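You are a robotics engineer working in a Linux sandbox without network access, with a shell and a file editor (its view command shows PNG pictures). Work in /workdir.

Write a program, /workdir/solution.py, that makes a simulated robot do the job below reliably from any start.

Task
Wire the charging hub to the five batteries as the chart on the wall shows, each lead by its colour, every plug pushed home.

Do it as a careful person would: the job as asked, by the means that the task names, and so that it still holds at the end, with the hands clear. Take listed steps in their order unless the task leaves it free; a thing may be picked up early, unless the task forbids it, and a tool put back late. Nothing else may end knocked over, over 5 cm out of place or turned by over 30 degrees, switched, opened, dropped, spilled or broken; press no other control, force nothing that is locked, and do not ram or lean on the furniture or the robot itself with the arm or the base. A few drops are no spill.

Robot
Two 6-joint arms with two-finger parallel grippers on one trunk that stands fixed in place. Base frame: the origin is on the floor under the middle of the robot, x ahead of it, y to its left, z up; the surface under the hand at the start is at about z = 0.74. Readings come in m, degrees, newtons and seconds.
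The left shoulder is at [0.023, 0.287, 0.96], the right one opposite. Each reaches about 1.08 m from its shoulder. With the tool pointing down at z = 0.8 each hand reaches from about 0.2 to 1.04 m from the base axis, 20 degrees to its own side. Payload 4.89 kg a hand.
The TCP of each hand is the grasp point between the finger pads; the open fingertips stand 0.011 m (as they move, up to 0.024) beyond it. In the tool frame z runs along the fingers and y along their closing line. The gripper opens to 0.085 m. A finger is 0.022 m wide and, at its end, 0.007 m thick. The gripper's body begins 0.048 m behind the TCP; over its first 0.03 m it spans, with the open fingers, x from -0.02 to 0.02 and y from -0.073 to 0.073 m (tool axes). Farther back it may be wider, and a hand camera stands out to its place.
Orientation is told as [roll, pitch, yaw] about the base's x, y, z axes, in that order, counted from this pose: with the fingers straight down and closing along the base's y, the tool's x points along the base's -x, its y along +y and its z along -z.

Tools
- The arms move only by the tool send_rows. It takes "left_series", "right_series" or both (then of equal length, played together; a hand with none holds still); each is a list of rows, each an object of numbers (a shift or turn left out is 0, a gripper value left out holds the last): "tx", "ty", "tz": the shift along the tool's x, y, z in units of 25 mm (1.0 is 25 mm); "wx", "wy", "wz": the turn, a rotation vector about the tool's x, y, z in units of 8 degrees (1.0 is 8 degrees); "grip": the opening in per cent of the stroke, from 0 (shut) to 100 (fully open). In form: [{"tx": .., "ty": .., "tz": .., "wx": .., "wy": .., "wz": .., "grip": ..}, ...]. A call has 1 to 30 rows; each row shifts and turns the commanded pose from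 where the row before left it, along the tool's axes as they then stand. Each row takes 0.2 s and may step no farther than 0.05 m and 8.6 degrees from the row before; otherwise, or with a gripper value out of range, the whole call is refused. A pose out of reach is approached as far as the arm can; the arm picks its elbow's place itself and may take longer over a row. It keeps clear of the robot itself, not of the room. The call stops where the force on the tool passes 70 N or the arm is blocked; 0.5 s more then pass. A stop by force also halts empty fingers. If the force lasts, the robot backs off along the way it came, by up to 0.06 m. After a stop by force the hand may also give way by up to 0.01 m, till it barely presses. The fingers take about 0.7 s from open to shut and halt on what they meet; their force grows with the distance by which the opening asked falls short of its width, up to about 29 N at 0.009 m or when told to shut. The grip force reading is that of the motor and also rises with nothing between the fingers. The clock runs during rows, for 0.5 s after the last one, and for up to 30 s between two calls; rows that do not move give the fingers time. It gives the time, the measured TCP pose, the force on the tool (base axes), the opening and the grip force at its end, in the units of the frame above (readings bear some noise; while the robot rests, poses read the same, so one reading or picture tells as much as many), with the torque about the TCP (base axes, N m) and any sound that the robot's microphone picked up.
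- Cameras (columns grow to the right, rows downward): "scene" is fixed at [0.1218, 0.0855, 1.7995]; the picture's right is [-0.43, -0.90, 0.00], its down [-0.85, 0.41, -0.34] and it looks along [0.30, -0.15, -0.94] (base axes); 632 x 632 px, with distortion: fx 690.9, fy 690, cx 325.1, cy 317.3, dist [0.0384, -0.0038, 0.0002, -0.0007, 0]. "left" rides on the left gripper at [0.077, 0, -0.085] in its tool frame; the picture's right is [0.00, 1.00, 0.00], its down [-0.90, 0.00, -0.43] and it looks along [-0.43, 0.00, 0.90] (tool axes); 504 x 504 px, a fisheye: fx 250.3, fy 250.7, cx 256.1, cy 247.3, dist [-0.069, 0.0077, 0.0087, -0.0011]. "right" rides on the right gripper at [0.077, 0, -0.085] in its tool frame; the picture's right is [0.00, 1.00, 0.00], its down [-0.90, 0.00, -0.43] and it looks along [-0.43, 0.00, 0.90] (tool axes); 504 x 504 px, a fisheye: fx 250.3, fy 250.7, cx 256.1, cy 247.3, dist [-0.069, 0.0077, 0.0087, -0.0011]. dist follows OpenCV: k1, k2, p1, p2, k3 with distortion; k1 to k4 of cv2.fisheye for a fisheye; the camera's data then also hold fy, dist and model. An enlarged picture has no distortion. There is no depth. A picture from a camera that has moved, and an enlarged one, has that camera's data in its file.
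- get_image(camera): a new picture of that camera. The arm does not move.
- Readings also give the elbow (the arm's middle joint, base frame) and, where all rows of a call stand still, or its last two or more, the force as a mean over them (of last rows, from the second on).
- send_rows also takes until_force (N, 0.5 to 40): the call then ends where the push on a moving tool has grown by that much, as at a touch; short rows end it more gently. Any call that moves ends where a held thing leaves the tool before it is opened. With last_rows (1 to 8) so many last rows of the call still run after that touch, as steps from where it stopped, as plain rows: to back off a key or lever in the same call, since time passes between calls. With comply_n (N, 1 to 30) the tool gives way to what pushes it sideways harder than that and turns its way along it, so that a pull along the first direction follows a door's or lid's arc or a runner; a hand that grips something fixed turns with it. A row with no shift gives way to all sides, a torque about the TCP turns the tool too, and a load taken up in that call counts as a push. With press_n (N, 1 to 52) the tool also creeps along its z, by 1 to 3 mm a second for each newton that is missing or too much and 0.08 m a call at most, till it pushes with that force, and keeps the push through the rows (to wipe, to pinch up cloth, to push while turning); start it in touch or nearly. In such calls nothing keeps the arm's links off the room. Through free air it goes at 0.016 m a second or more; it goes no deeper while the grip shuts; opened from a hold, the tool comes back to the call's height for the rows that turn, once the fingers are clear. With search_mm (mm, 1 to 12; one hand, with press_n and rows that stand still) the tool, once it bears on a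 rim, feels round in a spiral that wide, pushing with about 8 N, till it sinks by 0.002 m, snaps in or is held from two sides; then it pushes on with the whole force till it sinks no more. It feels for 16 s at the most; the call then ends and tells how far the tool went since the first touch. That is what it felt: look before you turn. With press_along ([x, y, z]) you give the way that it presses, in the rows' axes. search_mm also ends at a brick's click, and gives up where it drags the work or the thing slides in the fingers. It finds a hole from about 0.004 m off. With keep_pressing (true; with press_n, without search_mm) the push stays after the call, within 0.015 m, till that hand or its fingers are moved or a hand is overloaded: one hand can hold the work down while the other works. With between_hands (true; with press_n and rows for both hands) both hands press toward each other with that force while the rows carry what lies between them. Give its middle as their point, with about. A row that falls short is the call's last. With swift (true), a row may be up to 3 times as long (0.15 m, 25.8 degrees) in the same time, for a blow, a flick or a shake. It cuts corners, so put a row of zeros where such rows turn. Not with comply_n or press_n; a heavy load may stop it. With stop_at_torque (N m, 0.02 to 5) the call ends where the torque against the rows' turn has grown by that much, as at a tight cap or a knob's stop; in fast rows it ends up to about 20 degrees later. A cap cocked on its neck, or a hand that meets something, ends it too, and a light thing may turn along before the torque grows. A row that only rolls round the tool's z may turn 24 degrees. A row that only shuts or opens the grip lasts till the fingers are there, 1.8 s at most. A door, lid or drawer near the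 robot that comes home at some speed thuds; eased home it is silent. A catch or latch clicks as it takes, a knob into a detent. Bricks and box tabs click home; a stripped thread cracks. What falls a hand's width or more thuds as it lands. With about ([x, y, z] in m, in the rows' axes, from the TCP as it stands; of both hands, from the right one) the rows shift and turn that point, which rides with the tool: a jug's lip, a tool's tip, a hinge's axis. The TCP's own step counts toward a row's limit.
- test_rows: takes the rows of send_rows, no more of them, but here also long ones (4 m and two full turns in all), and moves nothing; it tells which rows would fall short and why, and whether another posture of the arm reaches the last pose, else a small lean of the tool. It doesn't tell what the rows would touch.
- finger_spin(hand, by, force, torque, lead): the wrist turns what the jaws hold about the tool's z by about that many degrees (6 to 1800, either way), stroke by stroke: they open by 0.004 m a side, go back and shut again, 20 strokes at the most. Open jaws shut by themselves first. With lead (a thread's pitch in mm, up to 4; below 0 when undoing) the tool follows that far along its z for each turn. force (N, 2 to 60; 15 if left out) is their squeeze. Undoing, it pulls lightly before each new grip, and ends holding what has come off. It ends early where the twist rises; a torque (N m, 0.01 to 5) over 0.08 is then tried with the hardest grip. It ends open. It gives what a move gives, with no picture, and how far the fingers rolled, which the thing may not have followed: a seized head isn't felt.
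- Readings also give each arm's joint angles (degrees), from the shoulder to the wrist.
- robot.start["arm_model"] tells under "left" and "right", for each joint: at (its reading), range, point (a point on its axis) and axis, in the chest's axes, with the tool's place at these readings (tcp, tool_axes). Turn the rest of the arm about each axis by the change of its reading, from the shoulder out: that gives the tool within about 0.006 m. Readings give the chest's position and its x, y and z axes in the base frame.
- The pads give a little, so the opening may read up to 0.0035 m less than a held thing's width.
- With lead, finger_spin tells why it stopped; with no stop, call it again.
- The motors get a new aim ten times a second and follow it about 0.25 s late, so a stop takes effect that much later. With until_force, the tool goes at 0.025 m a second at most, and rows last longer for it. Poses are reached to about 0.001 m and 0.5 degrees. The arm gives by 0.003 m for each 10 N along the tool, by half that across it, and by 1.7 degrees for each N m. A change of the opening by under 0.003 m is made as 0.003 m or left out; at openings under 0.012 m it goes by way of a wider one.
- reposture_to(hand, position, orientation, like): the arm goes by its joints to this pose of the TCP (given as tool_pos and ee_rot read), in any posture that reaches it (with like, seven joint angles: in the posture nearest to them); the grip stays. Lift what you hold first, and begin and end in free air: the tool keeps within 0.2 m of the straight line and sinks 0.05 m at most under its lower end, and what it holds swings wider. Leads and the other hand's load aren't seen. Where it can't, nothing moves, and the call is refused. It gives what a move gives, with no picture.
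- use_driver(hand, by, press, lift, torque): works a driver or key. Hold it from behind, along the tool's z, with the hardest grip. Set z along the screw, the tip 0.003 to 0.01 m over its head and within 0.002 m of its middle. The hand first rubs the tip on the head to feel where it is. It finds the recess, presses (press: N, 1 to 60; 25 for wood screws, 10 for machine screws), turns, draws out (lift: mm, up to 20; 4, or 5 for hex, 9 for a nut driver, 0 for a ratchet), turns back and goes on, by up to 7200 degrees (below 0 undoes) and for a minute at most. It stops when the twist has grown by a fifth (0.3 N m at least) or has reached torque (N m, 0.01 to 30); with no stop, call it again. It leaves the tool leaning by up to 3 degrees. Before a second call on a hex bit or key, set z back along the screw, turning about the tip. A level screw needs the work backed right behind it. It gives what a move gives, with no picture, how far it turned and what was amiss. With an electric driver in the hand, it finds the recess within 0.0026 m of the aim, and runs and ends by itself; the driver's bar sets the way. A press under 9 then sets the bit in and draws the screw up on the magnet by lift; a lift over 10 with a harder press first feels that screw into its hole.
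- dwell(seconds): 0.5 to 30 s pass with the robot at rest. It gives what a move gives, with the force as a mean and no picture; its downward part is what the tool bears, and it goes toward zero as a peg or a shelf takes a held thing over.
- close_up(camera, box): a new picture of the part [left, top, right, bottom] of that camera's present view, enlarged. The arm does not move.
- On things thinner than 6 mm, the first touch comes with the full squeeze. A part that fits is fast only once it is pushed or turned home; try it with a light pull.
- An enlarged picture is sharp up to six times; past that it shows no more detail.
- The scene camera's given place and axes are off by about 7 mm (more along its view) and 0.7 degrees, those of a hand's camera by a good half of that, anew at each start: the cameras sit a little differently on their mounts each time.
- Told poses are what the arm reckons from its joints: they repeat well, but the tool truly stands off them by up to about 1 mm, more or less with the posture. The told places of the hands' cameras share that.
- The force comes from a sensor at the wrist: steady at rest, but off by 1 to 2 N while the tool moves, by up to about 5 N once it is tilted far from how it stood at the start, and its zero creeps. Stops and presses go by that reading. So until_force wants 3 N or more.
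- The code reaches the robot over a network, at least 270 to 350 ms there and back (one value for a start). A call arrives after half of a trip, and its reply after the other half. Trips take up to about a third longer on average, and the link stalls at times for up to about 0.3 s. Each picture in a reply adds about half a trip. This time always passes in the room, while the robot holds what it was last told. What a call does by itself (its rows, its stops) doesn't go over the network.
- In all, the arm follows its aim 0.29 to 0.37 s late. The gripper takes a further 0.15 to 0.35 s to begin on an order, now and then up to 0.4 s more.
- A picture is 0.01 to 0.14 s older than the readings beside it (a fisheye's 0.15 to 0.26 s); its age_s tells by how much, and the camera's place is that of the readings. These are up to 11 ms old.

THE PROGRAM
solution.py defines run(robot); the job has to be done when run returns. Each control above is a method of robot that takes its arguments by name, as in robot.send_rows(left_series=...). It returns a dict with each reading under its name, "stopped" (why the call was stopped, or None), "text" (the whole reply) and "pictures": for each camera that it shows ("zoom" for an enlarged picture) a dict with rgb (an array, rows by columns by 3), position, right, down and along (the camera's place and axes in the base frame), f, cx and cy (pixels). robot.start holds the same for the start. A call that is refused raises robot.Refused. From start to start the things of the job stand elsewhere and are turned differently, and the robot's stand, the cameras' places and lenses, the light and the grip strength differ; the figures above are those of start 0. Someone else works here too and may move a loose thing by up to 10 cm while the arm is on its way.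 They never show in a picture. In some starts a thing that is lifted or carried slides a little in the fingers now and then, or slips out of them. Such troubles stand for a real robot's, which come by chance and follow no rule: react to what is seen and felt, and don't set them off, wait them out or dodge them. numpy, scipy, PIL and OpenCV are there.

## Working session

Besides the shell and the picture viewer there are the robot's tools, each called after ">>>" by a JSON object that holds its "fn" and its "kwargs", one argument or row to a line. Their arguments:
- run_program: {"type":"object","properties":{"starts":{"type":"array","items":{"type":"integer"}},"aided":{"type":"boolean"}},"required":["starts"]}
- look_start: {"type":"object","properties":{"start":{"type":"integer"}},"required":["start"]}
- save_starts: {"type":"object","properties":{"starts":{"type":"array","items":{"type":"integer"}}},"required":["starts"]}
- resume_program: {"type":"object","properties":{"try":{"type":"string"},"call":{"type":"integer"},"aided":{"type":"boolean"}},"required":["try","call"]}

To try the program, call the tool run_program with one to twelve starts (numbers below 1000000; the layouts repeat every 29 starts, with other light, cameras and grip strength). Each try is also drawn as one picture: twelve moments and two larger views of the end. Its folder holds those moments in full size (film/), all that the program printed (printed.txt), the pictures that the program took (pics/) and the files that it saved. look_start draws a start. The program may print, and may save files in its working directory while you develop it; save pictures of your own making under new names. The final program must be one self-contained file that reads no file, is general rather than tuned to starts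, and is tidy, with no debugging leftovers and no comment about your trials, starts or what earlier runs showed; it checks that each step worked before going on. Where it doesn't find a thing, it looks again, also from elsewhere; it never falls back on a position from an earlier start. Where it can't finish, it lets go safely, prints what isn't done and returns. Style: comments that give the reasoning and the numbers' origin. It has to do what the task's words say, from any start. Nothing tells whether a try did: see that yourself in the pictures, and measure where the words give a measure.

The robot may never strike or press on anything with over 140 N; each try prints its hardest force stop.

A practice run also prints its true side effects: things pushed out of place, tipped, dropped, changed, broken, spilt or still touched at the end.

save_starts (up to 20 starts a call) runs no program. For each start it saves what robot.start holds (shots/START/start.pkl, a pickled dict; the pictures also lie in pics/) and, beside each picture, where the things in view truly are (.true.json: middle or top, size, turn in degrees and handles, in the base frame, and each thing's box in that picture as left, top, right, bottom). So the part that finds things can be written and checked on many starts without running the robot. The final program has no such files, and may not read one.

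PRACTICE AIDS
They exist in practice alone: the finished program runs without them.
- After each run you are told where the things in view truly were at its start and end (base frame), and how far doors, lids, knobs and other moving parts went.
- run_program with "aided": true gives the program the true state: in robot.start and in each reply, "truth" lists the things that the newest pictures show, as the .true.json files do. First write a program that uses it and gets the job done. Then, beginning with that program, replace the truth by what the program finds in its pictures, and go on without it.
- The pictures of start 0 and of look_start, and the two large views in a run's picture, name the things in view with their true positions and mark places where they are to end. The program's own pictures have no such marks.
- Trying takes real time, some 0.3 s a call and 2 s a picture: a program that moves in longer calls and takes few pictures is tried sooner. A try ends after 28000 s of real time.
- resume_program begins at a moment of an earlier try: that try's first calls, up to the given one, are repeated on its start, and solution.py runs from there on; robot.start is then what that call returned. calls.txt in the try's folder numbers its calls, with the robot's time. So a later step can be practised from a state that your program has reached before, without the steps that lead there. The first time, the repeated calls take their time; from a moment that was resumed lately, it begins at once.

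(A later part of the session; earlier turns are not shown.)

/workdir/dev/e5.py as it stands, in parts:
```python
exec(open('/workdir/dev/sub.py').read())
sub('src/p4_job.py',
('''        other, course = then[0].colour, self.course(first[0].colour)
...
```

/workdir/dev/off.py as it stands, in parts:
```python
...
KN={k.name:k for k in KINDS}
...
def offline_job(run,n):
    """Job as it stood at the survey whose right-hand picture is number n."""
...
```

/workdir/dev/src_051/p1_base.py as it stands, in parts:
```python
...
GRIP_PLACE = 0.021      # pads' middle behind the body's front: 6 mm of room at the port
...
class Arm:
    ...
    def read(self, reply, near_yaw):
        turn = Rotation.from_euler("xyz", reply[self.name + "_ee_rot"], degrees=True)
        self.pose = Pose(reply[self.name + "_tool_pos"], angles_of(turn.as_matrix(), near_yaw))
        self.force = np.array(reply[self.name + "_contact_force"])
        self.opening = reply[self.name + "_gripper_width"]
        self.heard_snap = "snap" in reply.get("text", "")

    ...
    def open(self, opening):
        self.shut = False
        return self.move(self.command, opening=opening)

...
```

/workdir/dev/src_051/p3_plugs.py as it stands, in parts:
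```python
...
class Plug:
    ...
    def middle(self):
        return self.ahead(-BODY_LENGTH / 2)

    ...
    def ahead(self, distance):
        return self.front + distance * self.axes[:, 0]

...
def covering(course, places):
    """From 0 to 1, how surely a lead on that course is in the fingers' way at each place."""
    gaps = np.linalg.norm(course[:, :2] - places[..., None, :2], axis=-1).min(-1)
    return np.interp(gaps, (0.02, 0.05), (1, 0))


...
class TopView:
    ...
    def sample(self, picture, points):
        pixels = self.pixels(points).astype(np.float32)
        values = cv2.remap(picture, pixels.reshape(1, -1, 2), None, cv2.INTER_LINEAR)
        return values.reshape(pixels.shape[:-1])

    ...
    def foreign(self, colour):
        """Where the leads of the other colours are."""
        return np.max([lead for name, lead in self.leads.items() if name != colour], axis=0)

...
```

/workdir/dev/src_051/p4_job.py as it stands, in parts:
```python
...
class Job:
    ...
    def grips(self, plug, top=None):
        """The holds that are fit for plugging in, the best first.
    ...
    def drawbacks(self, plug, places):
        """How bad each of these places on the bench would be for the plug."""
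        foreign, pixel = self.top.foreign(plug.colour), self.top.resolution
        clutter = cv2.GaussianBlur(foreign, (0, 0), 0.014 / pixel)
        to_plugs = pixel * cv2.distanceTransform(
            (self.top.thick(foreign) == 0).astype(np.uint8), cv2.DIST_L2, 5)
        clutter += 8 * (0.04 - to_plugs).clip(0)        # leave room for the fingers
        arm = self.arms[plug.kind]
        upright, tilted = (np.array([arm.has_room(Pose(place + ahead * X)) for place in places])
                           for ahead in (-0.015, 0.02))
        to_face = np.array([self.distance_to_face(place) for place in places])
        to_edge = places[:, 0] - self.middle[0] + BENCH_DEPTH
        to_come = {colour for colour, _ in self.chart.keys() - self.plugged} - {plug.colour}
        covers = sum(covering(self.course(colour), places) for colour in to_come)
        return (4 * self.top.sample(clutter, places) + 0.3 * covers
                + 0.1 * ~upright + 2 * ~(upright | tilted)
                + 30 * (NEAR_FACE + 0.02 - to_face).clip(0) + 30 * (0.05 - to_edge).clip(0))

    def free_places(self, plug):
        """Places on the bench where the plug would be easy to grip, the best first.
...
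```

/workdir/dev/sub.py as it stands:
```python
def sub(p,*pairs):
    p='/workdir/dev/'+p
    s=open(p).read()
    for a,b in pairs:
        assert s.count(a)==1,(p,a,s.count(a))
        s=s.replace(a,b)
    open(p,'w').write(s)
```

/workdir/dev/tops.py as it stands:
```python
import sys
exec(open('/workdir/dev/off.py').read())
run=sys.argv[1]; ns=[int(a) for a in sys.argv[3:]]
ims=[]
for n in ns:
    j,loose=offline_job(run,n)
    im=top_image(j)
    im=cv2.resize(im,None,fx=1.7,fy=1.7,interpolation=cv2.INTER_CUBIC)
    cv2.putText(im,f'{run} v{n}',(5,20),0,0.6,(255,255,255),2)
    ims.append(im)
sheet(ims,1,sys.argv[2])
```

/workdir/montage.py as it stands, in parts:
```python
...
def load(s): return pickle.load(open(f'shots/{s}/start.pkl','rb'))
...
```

```bash
cd /workdir; python dev/tops.py 051_start158 v/a.png 22 34 40 46 52 58; python - <<'E'
import cv2,numpy as np
im=cv2.imread('/workdir/v/a.png'); h=im.shape[0]//6
parts=[im[i*h:(i+1)*h,250:1300] for i in range(6)]
out=np.vstack([np.hstack(parts[i:i+2]) for i in (0,2,4)])
cv2.imwrite('/workdir/v/a.png',cv2.resize(out,None,fx=0.85,fy=0.85,interpolation=cv2.INTER_AREA))
E
python - <<'E'
import pickle,glob
for f in sorted(glob.glob('/workdir/runs/051_start158/v*.pkl')):
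    t=pickle.load(open(f,'rb'))['truth'].get('yellow small plug')
    if t and int(f.split('/')[-1][1:4])>37: print(f.split('/')[-1][:22],t['centre'],t['yaw'],t['tilt'],end=' | ')
E
```

```text
v038_measure_hold.pkl [0.456, -0.427, 0.775] -90.0 91 | v039_look_left.pkl [0.475, -0.427, 0.776] -90.0 90 | v040_look_right.pkl [0.475, -0.427, 0.776] -90.0 90 | v041_examine.pkl [0.475, -0.427, 0.776] -90.0 90 | v042_examine.pkl [0.475, -0.427, 0.776] -90.0 90 | v043_measure_hold.pkl [0.474, -0.416, 0.773] -121.0 97 | v044_measure_hold.pkl [0.474, -0.417, 0.773] -119.0 97 | v045_look_left.pkl [0.474, -0.417, 0.773] -118.0 97 | v046_look_right.pkl [0.474, -0.417, 0.773] -118.0 97 | v047_examine.pkl [0.474, -0.417, 0.773] -118.0 97 | v048_examine.pkl [0.474, -0.417, 0.773] -118.0 97 | v049_measure_hold.pkl [0.474, -0.417, 0.773] -118.0 97 | v050_measure_hold.pkl [0.474, -0.417, 0.773] -118.0 97 | v051_look_left.pkl [0.474, -0.417, 0.773] -118.0 97 | v052_look_right.pkl [0.474, -0.417, 0.773] -118.0 97 | v053_examine.pkl [0.474, -0.417, 0.773] -118.0 97 | v054_examine.pkl [0.474, -0.417, 0.773] -118.0 97 | v055_measure_hold.pkl [0.474, -0.417, 0.773] -118.0 97 | v056_measure_hold.pkl [0.474, -0.417, 0.773] -118.0 97 | v057_look_left.pkl [0.474, -0.417, 0.773] -118.0 97 | v058_look_right.pkl [0.474, -0.417, 0.773] -118.0 97 | v059_examine.pkl [0.474, -0.417, 0.773] -118.0 97 | v060_examine.pkl [0.474, -0.417, 0.773] -118.0 97 | v061_measure_hold.pkl [0.474, -0.417, 0.773] -118.0 97 | v062_measure_hold.pkl [0.474, -0.417, 0.773] -118.0 97 | v063_check_port.pkl [0.474, -0.417, 0.773] -118.0 97 | v064_check_port.pkl [0.474, -0.417, 0.773] -118.0 97 | v065_check_port.pkl [0.474, -0.417, 0.773] -118.0 97 | v066_check_port.pkl [0.474, -0.417, 0.773] -118.0 97 | v067_check_port.pkl [0.474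, -0.417, 0.773] -118.0 97 | v068_check_port.pkl [0.474, -0.417, 0.773] -118.0 97 | v069_check_port.pkl [0.474, -0.417, 0.773] -118.0 97 | v070_check_port.pkl [0.474, -0.417, 0.773] -118.0 97 | v071_check_port.pkl [0.474, -0.417, 0.773] -118.0 97 | v072_check_port.pkl [0.474, -0.417, 0.773] -118.0 97 | v073_check_port.pkl [0.466, -0.42, 0.745] -117.0 90 | v074_check_port.pkl [0.466, -0.42, 0.745] -117.0 90 | v075_check_port.pkl [0.466, -0.42, 0.745] -117.0 90 | v076_check_port.pkl [0.466, -0.42, 0.745] -117.0 90 | v077_check_port.pkl [0.466, -0.42, 0.745] -117.0 90 | v078_check_port.pkl [0.466, -0.42, 0.745] -117.0 90 | v079_check_port.pkl [0.466, -0.42, 0.745] -117.0 90 | v080_check_port.pkl [0.466, -0.42, 0.745] -117.0 90 | v081_check_port.pkl [0.466, -0.42, 0.745] -117.0 90 | v082_check_port.pkl [0.466, -0.42, 0.745] -117.0 90 | v083_look_left.pkl [0.466, -0.42, 0.745] -117.0 90 | v084_look_right.pkl [0.466, -0.42, 0.745] -117.0 90 | v085_examine.pkl [0.466, -0.42, 0.745] -117.0 90 | v086_measure_hold.pkl [0.457, -0.427, 0.774] -90.0 91 | v087_check_port.pkl [0.475, -0.427, 0.776] -90.0 90 | v088_check_port.pkl [0.475, -0.427, 0.776] -90.0 90 | v089_check_port.pkl [0.475, -0.427, 0.776] -90.0 90 | v090_check_port.pkl [0.475, -0.427, 0.776] -90.0 90 | v091_check_port.pkl [0.475, -0.427, 0.776] -90.0 90 | v092_check_port.pkl [0.475, -0.427, 0.776] -90.0 90 | v093_check_port.pkl [0.475, -0.427, 0.776] -90.0 90 | v094_check_port.pkl [0.475, -0.427, 0.776] -90.0 90 | v095_check_port.pkl [0.475, -0.427, 0.776] -90.0 90 | v096_check_port.pkl [0.475, -0.427, 0.776] -90.0 90 | 
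```

View /workdir/v/a.png

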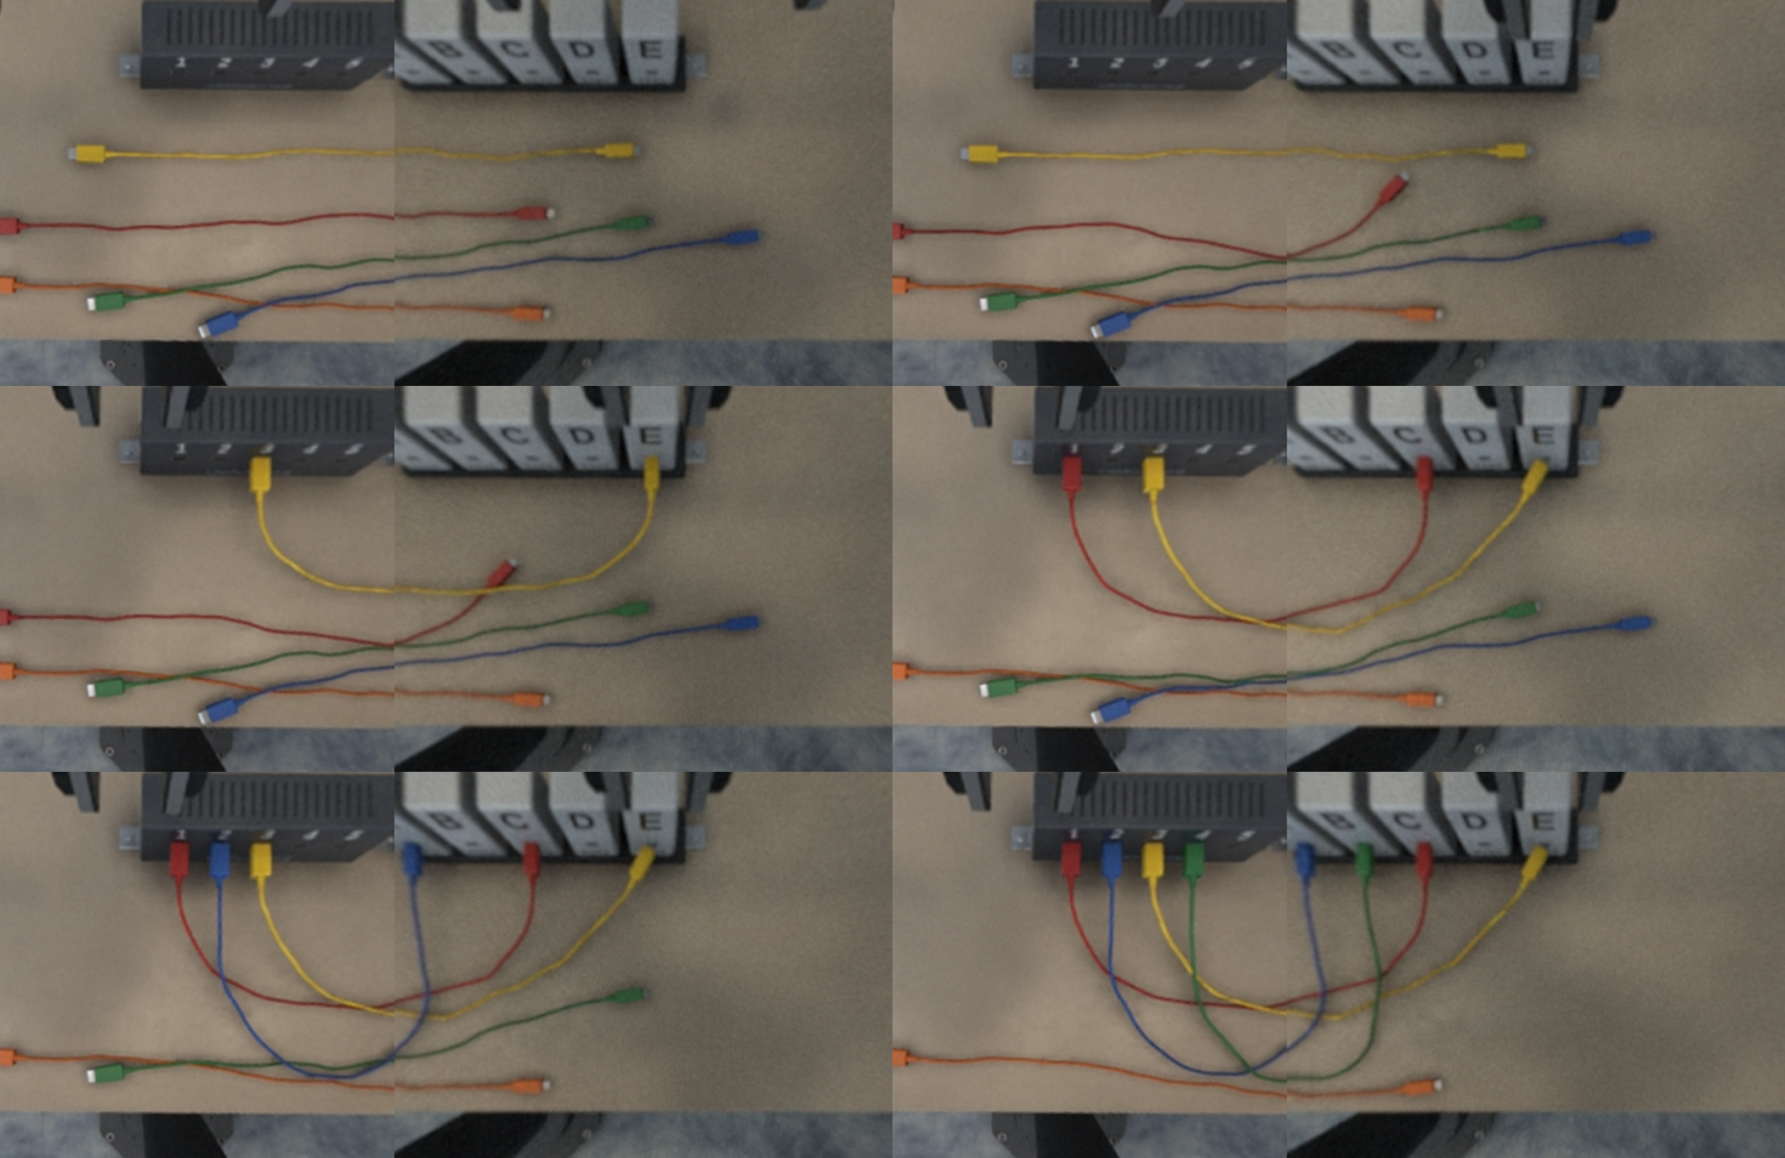

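```bash
cd /workdir; cat > /tmp/f.py <<'E'
exec(open('/workdir/dev/off.py').read())
import re
from multiprocessing import Pool
cases=[]
for f in sorted(glob.glob('/workdir/runs/0[45][3591]_*/log.txt')):
    T=open(f).read().split('\n'); run=f.split('/')[-2]
    for i,l in enumerate(T):
        m=re.search(r'survey v(\d+)',l)
        if m and i+2<len(T):
            a=re.search(r'next_lead -> \(<(\w+)',T[i+1]); b=re.search(r'(move_aside|tow|drag_out) <(\w+) (\w+)',T[i+2])
            if a and b and a[1]!=b[2]: cases.append((run,int(m[1]),a[1],b[2],b[3],b[1]))
def go(c):
    run,n,first,col,kind,way=c
    j,loose=offline_job(run,n)
    p=[q for q in loose if q.key==(col,KN[kind])][0]
    course=j.course(first); now=covering(course,p.ahead(-GRIP_PLACE))
    out=f'{run} L{int(run.split("start")[1])%29:2d} v{n} {first[:3]} {col[:3]}{kind[0].upper()} {way[:4]} ({(p.middle[0]-j.middle[0])*1000:.0f},{p.middle[1]*1000:.0f}) cov {now:.1f} stuck {int(not j.grips(p))}'
    db=j.drawbacks
    for w in (0,0.5,1.2):
        j.drawbacks=lambda plug,places: db(plug,places)+w*covering(course,places)
        q=j.free_places(p)[0]
        cl=j.top.sample(cv2.GaussianBlur(j.top.foreign(col),(0,0),0.014/j.top.resolution),q[None])[0]
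        out+=f' | ({(q[0]-j.middle[0])*1000:.0f},{q[1]*1000:.0f}) {covering(course,q):.1f} c{cl:.2f}'
    return out
with Pool(4) as P:
    for o in P.map(go,cases): print(o)
E
OMP_NUM_THREADS=1 timeout 550 python /tmp/f.py; nproc
```

```text
043_start61 L 3 v21 yel redS move (-11,-166) cov 0.0 stuck 1 | (-115,-195) 1.0 c0.01 | (-160,-210) 0.1 c0.01 | (-160,-210) 0.1 c0.01
043_start61 L 3 v24 yel redS move (-21,-166) cov 0.0 stuck 1 | (-115,-195) 1.0 c0.01 | (-160,-210) 0.1 c0.01 | (-160,-210) 0.1 c0.01
043_start61 L 3 v27 yel greS move (-58,-335) cov 1.0 stuck 0 | (-130,-330) 0.0 c0.00 | (-130,-330) 0.0 c0.00 | (-130,-330) 0.0 c0.00
043_start67 L 9 v22 yel redS move (-33,-122) cov 0.0 stuck 1 | (-85,-110) 0.8 c0.00 | (-205,-140) 0.0 c0.02 | (-205,-140) 0.0 c0.02
043_start69 L11 v22 red yelW move (-92,143) cov 0.6 stuck 0 | (-160,131) 0.0 c0.00 | (-160,131) 0.0 c0.00 | (-160,131) 0.0 c0.00
043_start76 L18 v21 yel redS move (-37,-151) cov 0.0 stuck 1 | (-205,-155) 0.0 c0.08 | (-205,-155) 0.0 c0.08 | (-205,-155) 0.0 c0.08
043_start76 L18 v24 yel greS move (-109,-208) cov 0.8 stuck 0 | (-130,-215) 0.0 c0.00 | (-130,-215) 0.0 c0.00 | (-130,-215) 0.0 c0.00
043_start79 L21 v21 yel redS move (-20,-267) cov 0.0 stuck 1 | (-100,-210) 1.0 c0.02 | (-205,-210) 0.0 c0.04 | (-205,-210) 0.0 c0.04
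043_start85 L27 v21 yel redS move (-16,-216) cov 0.0 stuck 1 | (-85,-95) 0.6 c0.00 | (-85,-110) 0.6 c0.00 | (-160,-65) 0.1 c0.05
043_start85 L27 v24 yel redS move (-29,-215) cov 0.0 stuck 1 | (-85,-95) 0.6 c0.00 | (-85,-110) 0.6 c0.00 | (-160,-65) 0.1 c0.05
045_start100 L13 v21 yel redS move (-131,-302) cov 1.0 stuck 0 | (-115,-295) 1.0 c0.00 | (-190,-280) 0.0 c0.08 | (-190,-280) 0.0 c0.08
045_start100 L13 v24 yel redS move (-115,-294) cov 1.0 stuck 0 | (-115,-295) 1.0 c0.00 | (-190,-280) 0.0 c0.08 | (-190,-280) 0.0 c0.08
045_start100 L13 v27 yel redS move (-115,-294) cov 1.0 stuck 0 | (-115,-295) 1.0 c0.00 | (-190,-280) 0.0 c0.08 | (-190,-280) 0.0 c0.08
045_start100 L13 v30 yel redS tow (-115,-295) cov 1.0 stuck 0 | (-115,-295) 1.0 c0.00 | (-190,-280) 0.0 c0.08 | (-190,-280) 0.0 c0.08
045_start106 L19 v21 gre oraS move (-105,-185) cov 0.8 stuck 0 | (-175,-180) 0.1 c0.00 | (-175,-180) 0.1 c0.00 | (-175,-195) 0.0 c0.01
045_start106 L19 v33 yel redS move (-131,-253) cov 0.8 stuck 0 | (-175,-270) 0.0 c0.00 | (-175,-270) 0.0 c0.00 | (-175,-270) 0.0 c0.00
045_start107 L20 v33 ora redS move (-167,-181) cov 1.0 stuck 0 | (-85,-160) 0.0 c0.03 | (-85,-160) 0.0 c0.03 | (-85,-160) 0.0 c0.03
045_start111 L24 v21 gre oraS move (-126,-132) cov 0.7 stuck 0 | (-160,-145) 0.0 c0.00 | (-160,-145) 0.0 c0.00 | (-160,-145) 0.0 c0.00
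045_start88 L 1 v21 gre yelW move (-29,129) cov 0.0 stuck 1 | (-160,130) 0.0 c0.00 | (-160,130) 0.0 c0.00 | (-160,130) 0.0 c0.00
045_start88 L 1 v30 yel redS move (-98,-281) cov 1.0 stuck 0 | (-205,-305) 0.0 c0.03 | (-205,-305) 0.0 c0.03 | (-205,-305) 0.0 c0.03
045_start91 L 4 v21 yel bluW move (-56,75) cov 1.0 stuck 0 | (-205,76) 0.0 c0.00 | (-205,76) 0.0 c0.00 | (-205,76) 0.0 c0.00
045_start92 L 5 v21 red yelS move (-22,-324) cov 0.0 stuck 1 | (-130,-350) 0.0 c0.01 | (-130,-350) 0.0 c0.01 | (-130,-350) 0.0 c0.01
045_start92 L 5 v24 red greW move (-147,49) cov 1.0 stuck 0 | (-145,-5) 1.0 c0.00 | (-145,115) 0.0 c0.00 | (-145,115) 0.0 c0.00
045_start92 L 5 v27 red greW move (-145,-3) cov 1.0 stuck 0 | (-145,-5) 1.0 c0.00 | (-85,-95) 0.0 c0.00 | (-85,-95) 0.0 c0.00
045_start92 L 5 v30 red greW move (-144,-5) cov 1.0 stuck 0 | (-145,-5) 1.0 c0.00 | (-85,-95) 0.0 c0.00 | (-85,-95) 0.0 c0.00
045_start92 L 5 v33 red greW tow (-143,-6) cov 1.0 stuck 0 | (-145,-5) 1.0 c0.00 | (-85,-95) 0.0 c0.00 | (-85,-95) 0.0 c0.00
045_start92 L 5 v36 red yelS move (-43,-326) cov 0.0 stuck 1 | (-85,-365) 0.0 c0.01 | (-85,-365) 0.0 c0.01 | (-85,-365) 0.0 c0.01
045_start92 L 5 v39 red yelW move (-13,172) cov 0.2 stuck 1 | (-85,175) 0.0 c0.00 | (-85,175) 0.0 c0.00 | (-85,175) 0.0 c0.00
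045_start95 L 8 v22 yel oraS move (-128,-144) cov 0.9 stuck 0 | (-160,-140) 0.0 c0.00 | (-160,-140) 0.0 c0.00 | (-160,-140) 0.0 c0.00
049_start119 L 3 v21 yel redS move (-13,-167) cov 0.0 stuck 1 | (-115,-195) 1.0 c0.01 | (-160,-195) 0.1 c0.02 | (-160,-210) 0.1 c0.01
049_start119 L 3 v24 yel redS move (-23,-167) cov 0.0 stuck 1 | (-115,-195) 1.0 c0.01 | (-160,-195) 0.1 c0.02 | (-160,-210) 0.1 c0.01
049_start119 L 3 v27 yel greS move (-59,-336) cov 1.0 stuck 0 | (-130,-330) 0.0 c0.00 | (-130,-330) 0.0 c0.00 | (-130,-330) 0.0 c0.00
049_start124 L 8 v21 yel oraS move (-129,-143) cov 0.9 stuck 0 | (-160,-140) 0.0 c0.00 | (-160,-140) 0.0 c0.00 | (-160,-140) 0.0 c0.00
049_start125 L 9 v21 yel redS move (-32,-122) cov 0.0 stuck 1 | (-85,-109) 0.8 c0.00 | (-205,-139) 0.0 c0.02 | (-205,-139) 0.0 c0.02
049_start125 L 9 v33 gre bluS move (-240,-294) cov 0.0 stuck 1 | (-115,-274) 0.0 c0.00 | (-115,-274) 0.0 c0.00 | (-115,-274) 0.0 c0.00
049_start127 L11 v22 red yelW move (-92,143) cov 0.7 stuck 0 | (-160,131) 0.0 c0.00 | (-160,131) 0.0 c0.00 | (-160,131) 0.0 c0.00
049_start129 L13 v21 yel redS move (-133,-302) cov 1.0 stuck 0 | (-115,-296) 1.0 c0.00 | (-190,-296) 0.0 c0.09 | (-190,-296) 0.0 c0.09
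049_start129 L13 v24 yel redS move (-117,-296) cov 1.0 stuck 0 | (-115,-296) 1.0 c0.00 | (-190,-296) 0.0 c0.09 | (-190,-296) 0.0 c0.09
049_start129 L13 v27 yel redS move (-117,-295) cov 1.0 stuck 0 | (-115,-296) 1.0 c0.00 | (-190,-296) 0.0 c0.10 | (-190,-296) 0.0 c0.10
049_start129 L13 v30 yel redS tow (-117,-295) cov 1.0 stuck 0 | (-115,-296) 1.0 c0.00 | (-190,-296) 0.0 c0.09 | (-190,-296) 0.0 c0.09
049_start134 L18 v21 yel redS move (-35,-151) cov 0.0 stuck 1 | (-205,-155) 0.0 c0.07 | (-205,-155) 0.0 c0.07 | (-205,-155) 0.0 c0.07
049_start134 L18 v24 yel greS move (-107,-209) cov 0.8 stuck 0 | (-130,-215) 0.0 c0.00 | (-130,-215) 0.0 c0.00 | (-130,-215) 0.0 c0.00
049_start137 L21 v21 yel redS move (-20,-266) cov 0.0 stuck 1 | (-85,-210) 0.8 c0.06 | (-205,-210) 0.0 c0.03 | (-205,-210) 0.0 c0.03
049_start143 L27 v21 yel redS move (-16,-217) cov 0.0 stuck 1 | (-85,-95) 0.7 c0.00 | (-85,-110) 0.6 c0.00 | (-160,-65) 0.0 c0.05
049_start143 L27 v24 yel redS move (-27,-217) cov 0.0 stuck 1 | (-85,-95) 0.7 c0.00 | (-85,-110) 0.6 c0.00 | (-160,-65) 0.0 c0.05
051_start148 L 3 v21 yel redS move (-14,-166) cov 0.0 stuck 1 | (-115,-195) 1.0 c0.01 | (-160,-195) 0.2 c0.01 | (-160,-210) 0.1 c0.01
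051_start148 L 3 v24 yel redS move (-23,-166) cov 0.0 stuck 1 | (-115,-195) 1.0 c0.01 | (-160,-195) 0.2 c0.01 | (-160,-210) 0.1 c0.01
051_start148 L 3 v27 yel greS move (-59,-335) cov 1.0 stuck 0 | (-130,-330) 0.0 c0.00 | (-130,-330) 0.0 c0.00 | (-130,-330) 0.0 c0.00
051_start150 L 5 v21 red yelS move (-22,-323) cov 0.0 stuck 1 | (-130,-350) 0.0 c0.01 | (-130,-350) 0.0 c0.01 | (-130,-350) 0.0 c0.01
051_start150 L 5 v24 red greW move (-147,49) cov 1.0 stuck 0 | (-145,-5) 1.0 c0.00 | (-145,115) 0.0 c0.00 | (-145,115) 0.0 c0.00
051_start150 L 5 v27 yel redW move (-36,102) cov 0.0 stuck 1 | (-85,130) 0.0 c0.00 | (-85,130) 0.0 c0.00 | (-85,130) 0.0 c0.00
051_start150 L 5 v30 red greW move (-145,-4) cov 1.0 stuck 0 | (-145,-5) 1.0 c0.00 | (-85,-95) 0.0 c0.03 | (-85,-95) 0.0 c0.03
051_start150 L 5 v33 red greW move (-143,-5) cov 1.0 stuck 0 | (-145,-5) 1.0 c0.00 | (-85,-95) 0.0 c0.03 | (-85,-95) 0.0 c0.03
051_start150 L 5 v36 red greW tow (-144,-5) cov 1.0 stuck 0 | (-145,-5) 1.0 c0.00 | (-85,-95) 0.0 c0.03 | (-85,-95) 0.0 c0.03
051_start153 L 8 v21 yel oraS move (-128,-143) cov 0.9 stuck 0 | (-160,-125) 0.0 c0.00 | (-160,-125) 0.0 c0.00 | (-160,-125) 0.0 c0.00
051_start158 L13 v22 yel redS move (-131,-301) cov 1.0 stuck 0 | (-115,-295) 1.0 c0.00 | (-190,-280) 0.0 c0.04 | (-190,-280) 0.0 c0.04
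051_start158 L13 v25 yel redS move (-115,-294) cov 1.0 stuck 0 | (-115,-295) 1.0 c0.00 | (-190,-280) 0.0 c0.03 | (-190,-280) 0.0 c0.03
051_start158 L13 v28 yel redS move (-116,-294) cov 1.0 stuck 0 | (-115,-295) 1.0 c0.00 | (-190,-280) 0.0 c0.05 | (-190,-280) 0.0 c0.05
051_start158 L13 v31 yel redS tow (-115,-295) cov 1.0 stuck 0 | (-115,-295) 1.0 c0.00 | (-190,-280) 0.0 c0.05 | (-190,-280) 0.0 c0.05
051_start163 L18 v21 yel redS move (-36,-151) cov 0.0 stuck 1 | (-160,-95) 0.1 c0.01 | (-205,-155) 0.0 c0.08 | (-205,-155) 0.0 c0.08
051_start163 L18 v24 yel greS move (-108,-210) cov 0.7 stuck 0 | (-130,-215) 0.0 c0.00 | (-130,-215) 0.0 c0.00 | (-130,-215) 0.0 c0.00
051_start166 L21 v21 yel redS move (-20,-266) cov 0.0 stuck 1 | (-85,-209) 0.8 c0.05 | (-205,-209) 0.0 c0.04 | (-205,-209) 0.0 c0.04
051_start169 L24 v21 gre oraS move (-125,-133) cov 0.8 stuck 0 | (-160,-145) 0.0 c0.00 | (-160,-145) 0.0 c0.00 | (-160,-145) 0.0 c0.00
051_start172 L27 v21 yel redS move (-17,-216) cov 0.0 stuck 1 | (-85,-94) 0.6 c0.00 | (-85,-109) 0.6 c0.00 | (-175,-184) 0.0 c0.07
051_start172 L27 v24 yel redS move (-32,-216) cov 0.0 stuck 1 | (-85,-94) 0.6 c0.00 | (-85,-109) 0.6 c0.00 | (-175,-184) 0.0 c0.07
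2
```

```bash
cd /workdir; cat > /tmp/f.py <<'E'
exec(open('/workdir/dev/off.py').read())
import re
from multiprocessing import Pool
cases=[]
for f in sorted(glob.glob('/workdir/runs/0[45][3591]_*/log.txt')):
    T=open(f).read().split('\n'); run=f.split('/')[-2]
    for i,l in enumerate(T):
        m=re.search(r'survey v(\d+)',l)
        if m and i+2<len(T):
            a=re.search(r'next_lead -> \(<(\w+)',T[i+1]); b=re.search(r'(move_aside|tow|drag_out) <(\w+) (\w+)',T[i+2])
            if a and b: cases.append((run,int(m[1]),a[1],b[2],b[3],b[1]))
def go(c):
    run,n,first,col,kind,way=c
    j,loose=offline_job(run,n)
    p=[q for q in loose if q.key==(col,KN[kind])]
    if not p: return None
    p=p[0]
    course=j.course(first); now=covering(course,p.ahead(-GRIP_PLACE))
    out=f'{run} L{int(run.split("start")[1])%29:2d} v{n} {first[:3]} {col[:3]}{kind[0].upper()} {way[:4]} ({(p.middle[0]-j.middle[0])*1000:.0f},{p.middle[1]*1000:.0f}) cov {now:.1f} stuck {int(not j.grips(p))}'
    db=j.drawbacks; to_come={c for c,_ in j.chart.keys()-j.plugged}-{col}; Q=[]
    for cs in ([],[j.course(c) for c in to_come],[course] if first!=col else []):
        j.drawbacks=lambda plug,places: db(plug,places)+sum(0.5*covering(c,places)*covering(c,p.ahead(-GRIP_PLACE)) for c in cs)
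        q=j.free_places(p)[0]; Q.append(q)
        cl=j.top.sample(cv2.GaussianBlur(j.top.foreign(col),(0,0),0.014/j.top.resolution),q[None])[0]
        out+=f' | ({(q[0]-j.middle[0])*1000:.0f},{q[1]*1000:.0f}) {covering(course,q):.1f} c{cl:.2f}'
    return out if np.ptp(Q,axis=0).max()>0.02 else None
with Pool(2) as P:
    R=P.map(go,cases); print(len(R))
    for o in R:
        if o: print(o)
E
OMP_NUM_THREADS=1 timeout 550 python /tmp/f.py
```

```text
174
043_start61 L 3 v21 yel redS move (-11,-166) cov 0.0 stuck 1 | (-115,-195) 1.0 c0.01 | (-145,-195) 0.7 c0.00 | (-115,-195) 1.0 c0.01
043_start61 L 3 v24 yel redS move (-21,-166) cov 0.0 stuck 1 | (-115,-195) 1.0 c0.01 | (-145,-195) 0.7 c0.00 | (-115,-195) 1.0 c0.01
045_start100 L13 v21 yel redS move (-131,-302) cov 1.0 stuck 0 | (-115,-295) 1.0 c0.00 | (-115,-295) 1.0 c0.00 | (-190,-280) 0.0 c0.08
045_start100 L13 v24 yel redS move (-115,-294) cov 1.0 stuck 0 | (-115,-295) 1.0 c0.00 | (-190,-280) 0.0 c0.08 | (-190,-280) 0.0 c0.08
045_start100 L13 v27 yel redS move (-115,-294) cov 1.0 stuck 0 | (-115,-295) 1.0 c0.00 | (-190,-280) 0.0 c0.08 | (-190,-280) 0.0 c0.08
045_start100 L13 v30 yel redS tow (-115,-295) cov 1.0 stuck 0 | (-115,-295) 1.0 c0.00 | (-190,-280) 0.0 c0.08 | (-190,-280) 0.0 c0.08
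045_start92 L 5 v24 red greW move (-147,49) cov 1.0 stuck 0 | (-145,-5) 1.0 c0.00 | (-145,115) 0.0 c0.00 | (-145,115) 0.0 c0.00
045_start92 L 5 v27 red greW move (-145,-3) cov 1.0 stuck 0 | (-145,-5) 1.0 c0.00 | (-85,-95) 0.0 c0.00 | (-85,-95) 0.0 c0.00
045_start92 L 5 v30 red greW move (-144,-5) cov 1.0 stuck 0 | (-145,-5) 1.0 c0.00 | (-85,-95) 0.0 c0.00 | (-85,-95) 0.0 c0.00
045_start92 L 5 v33 red greW tow (-143,-6) cov 1.0 stuck 0 | (-145,-5) 1.0 c0.00 | (-85,-95) 0.0 c0.00 | (-85,-95) 0.0 c0.00
049_start119 L 3 v21 yel redS move (-13,-167) cov 0.0 stuck 1 | (-115,-195) 1.0 c0.01 | (-145,-195) 0.6 c0.00 | (-115,-195) 1.0 c0.01
049_start119 L 3 v24 yel redS move (-23,-167) cov 0.0 stuck 1 | (-115,-195) 1.0 c0.01 | (-145,-195) 0.6 c0.00 | (-115,-195) 1.0 c0.01
049_start129 L13 v21 yel redS move (-133,-302) cov 1.0 stuck 0 | (-115,-296) 1.0 c0.00 | (-115,-296) 1.0 c0.00 | (-190,-296) 0.0 c0.09
049_start129 L13 v24 yel redS move (-117,-296) cov 1.0 stuck 0 | (-115,-296) 1.0 c0.00 | (-190,-296) 0.0 c0.09 | (-190,-296) 0.0 c0.09
049_start129 L13 v27 yel redS move (-117,-295) cov 1.0 stuck 0 | (-115,-296) 1.0 c0.00 | (-190,-296) 0.0 c0.10 | (-190,-296) 0.0 c0.10
049_start129 L13 v30 yel redS tow (-117,-295) cov 1.0 stuck 0 | (-115,-296) 1.0 c0.00 | (-190,-296) 0.0 c0.09 | (-190,-296) 0.0 c0.09
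051_start148 L 3 v21 yel redS move (-14,-166) cov 0.0 stuck 1 | (-115,-195) 1.0 c0.01 | (-145,-195) 0.7 c0.00 | (-115,-195) 1.0 c0.01
051_start148 L 3 v24 yel redS move (-23,-166) cov 0.0 stuck 1 | (-115,-195) 1.0 c0.01 | (-145,-195) 0.7 c0.00 | (-115,-195) 1.0 c0.01
051_start150 L 5 v24 red greW move (-147,49) cov 1.0 stuck 0 | (-145,-5) 1.0 c0.00 | (-145,115) 0.0 c0.00 | (-145,115) 0.0 c0.00
051_start150 L 5 v30 red greW move (-145,-4) cov 1.0 stuck 0 | (-145,-5) 1.0 c0.00 | (-85,-95) 0.0 c0.03 | (-85,-95) 0.0 c0.03
051_start150 L 5 v33 red greW move (-143,-5) cov 1.0 stuck 0 | (-145,-5) 1.0 c0.00 | (-205,-20) 0.0 c0.05 | (-85,-95) 0.0 c0.03
051_start150 L 5 v36 red greW tow (-144,-5) cov 1.0 stuck 0 | (-145,-5) 1.0 c0.00 | (-85,-95) 0.0 c0.03 | (-85,-95) 0.0 c0.03
051_start158 L13 v22 yel redS move (-131,-301) cov 1.0 stuck 0 | (-115,-295) 1.0 c0.00 | (-190,-280) 0.0 c0.04 | (-190,-280) 0.0 c0.04
051_start158 L13 v25 yel redS move (-115,-294) cov 1.0 stuck 0 | (-115,-295) 1.0 c0.00 | (-190,-280) 0.0 c0.03 | (-190,-280) 0.0 c0.03
051_start158 L13 v28 yel redS move (-116,-294) cov 1.0 stuck 0 | (-115,-295) 1.0 c0.00 | (-190,-280) 0.0 c0.05 | (-190,-280) 0.0 c0.05
051_start158 L13 v31 yel redS tow (-115,-295) cov 1.0 stuck 0 | (-115,-295) 1.0 c0.00 | (-190,-280) 0.0 c0.05 | (-190,-280) 0.0 c0.05
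051_start163 L18 v21 yel redS move (-36,-151) cov 0.0 stuck 1 | (-160,-95) 0.1 c0.01 | (-205,-155) 0.0 c0.08 | (-160,-95) 0.1 c0.01
```

```bash
cd /workdir/dev; cat > /tmp/e.py <<'E'
exec(open('/workdir/dev/sub.py').read())
sub('src/p4_job.py',
('''        covers = sum(covering(self.course(colour), places) for colour in to_come)
        return (4 * self.top.sample(clutter, places) + 0.3 * covers
                + 0.1 * ~upright + 2 * ~(upright | tilted)
''','''        # Of the leads to come, it has to evade above all those that would cover it where it is.
        covers = sum(covering(course, places)
                     * (0.3 + 0.5 * covering(course, plug.ahead(-GRIP_PLACE)))
                     for course in map(self.course, to_come))
        return (4 * self.top.sample(clutter, places) + covers
                + 0.1 * ~upright + 2 * ~(upright | tilted)
'''))
E
python /tmp/e.py; cd /workdir; awk 'length>100' dev/src/*.py; dev/build.sh dev/dbg0.py dev/dbg.py; python -c "print([(s,s%29) for s in (174,175,176,177,178,179,180,181,187,191,193,194)])"
```

```text
[(174, 0), (175, 1), (176, 2), (177, 3), (178, 4), (179, 5), (180, 6), (181, 7), (187, 13), (191, 17), (193, 19), (194, 20)]
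```

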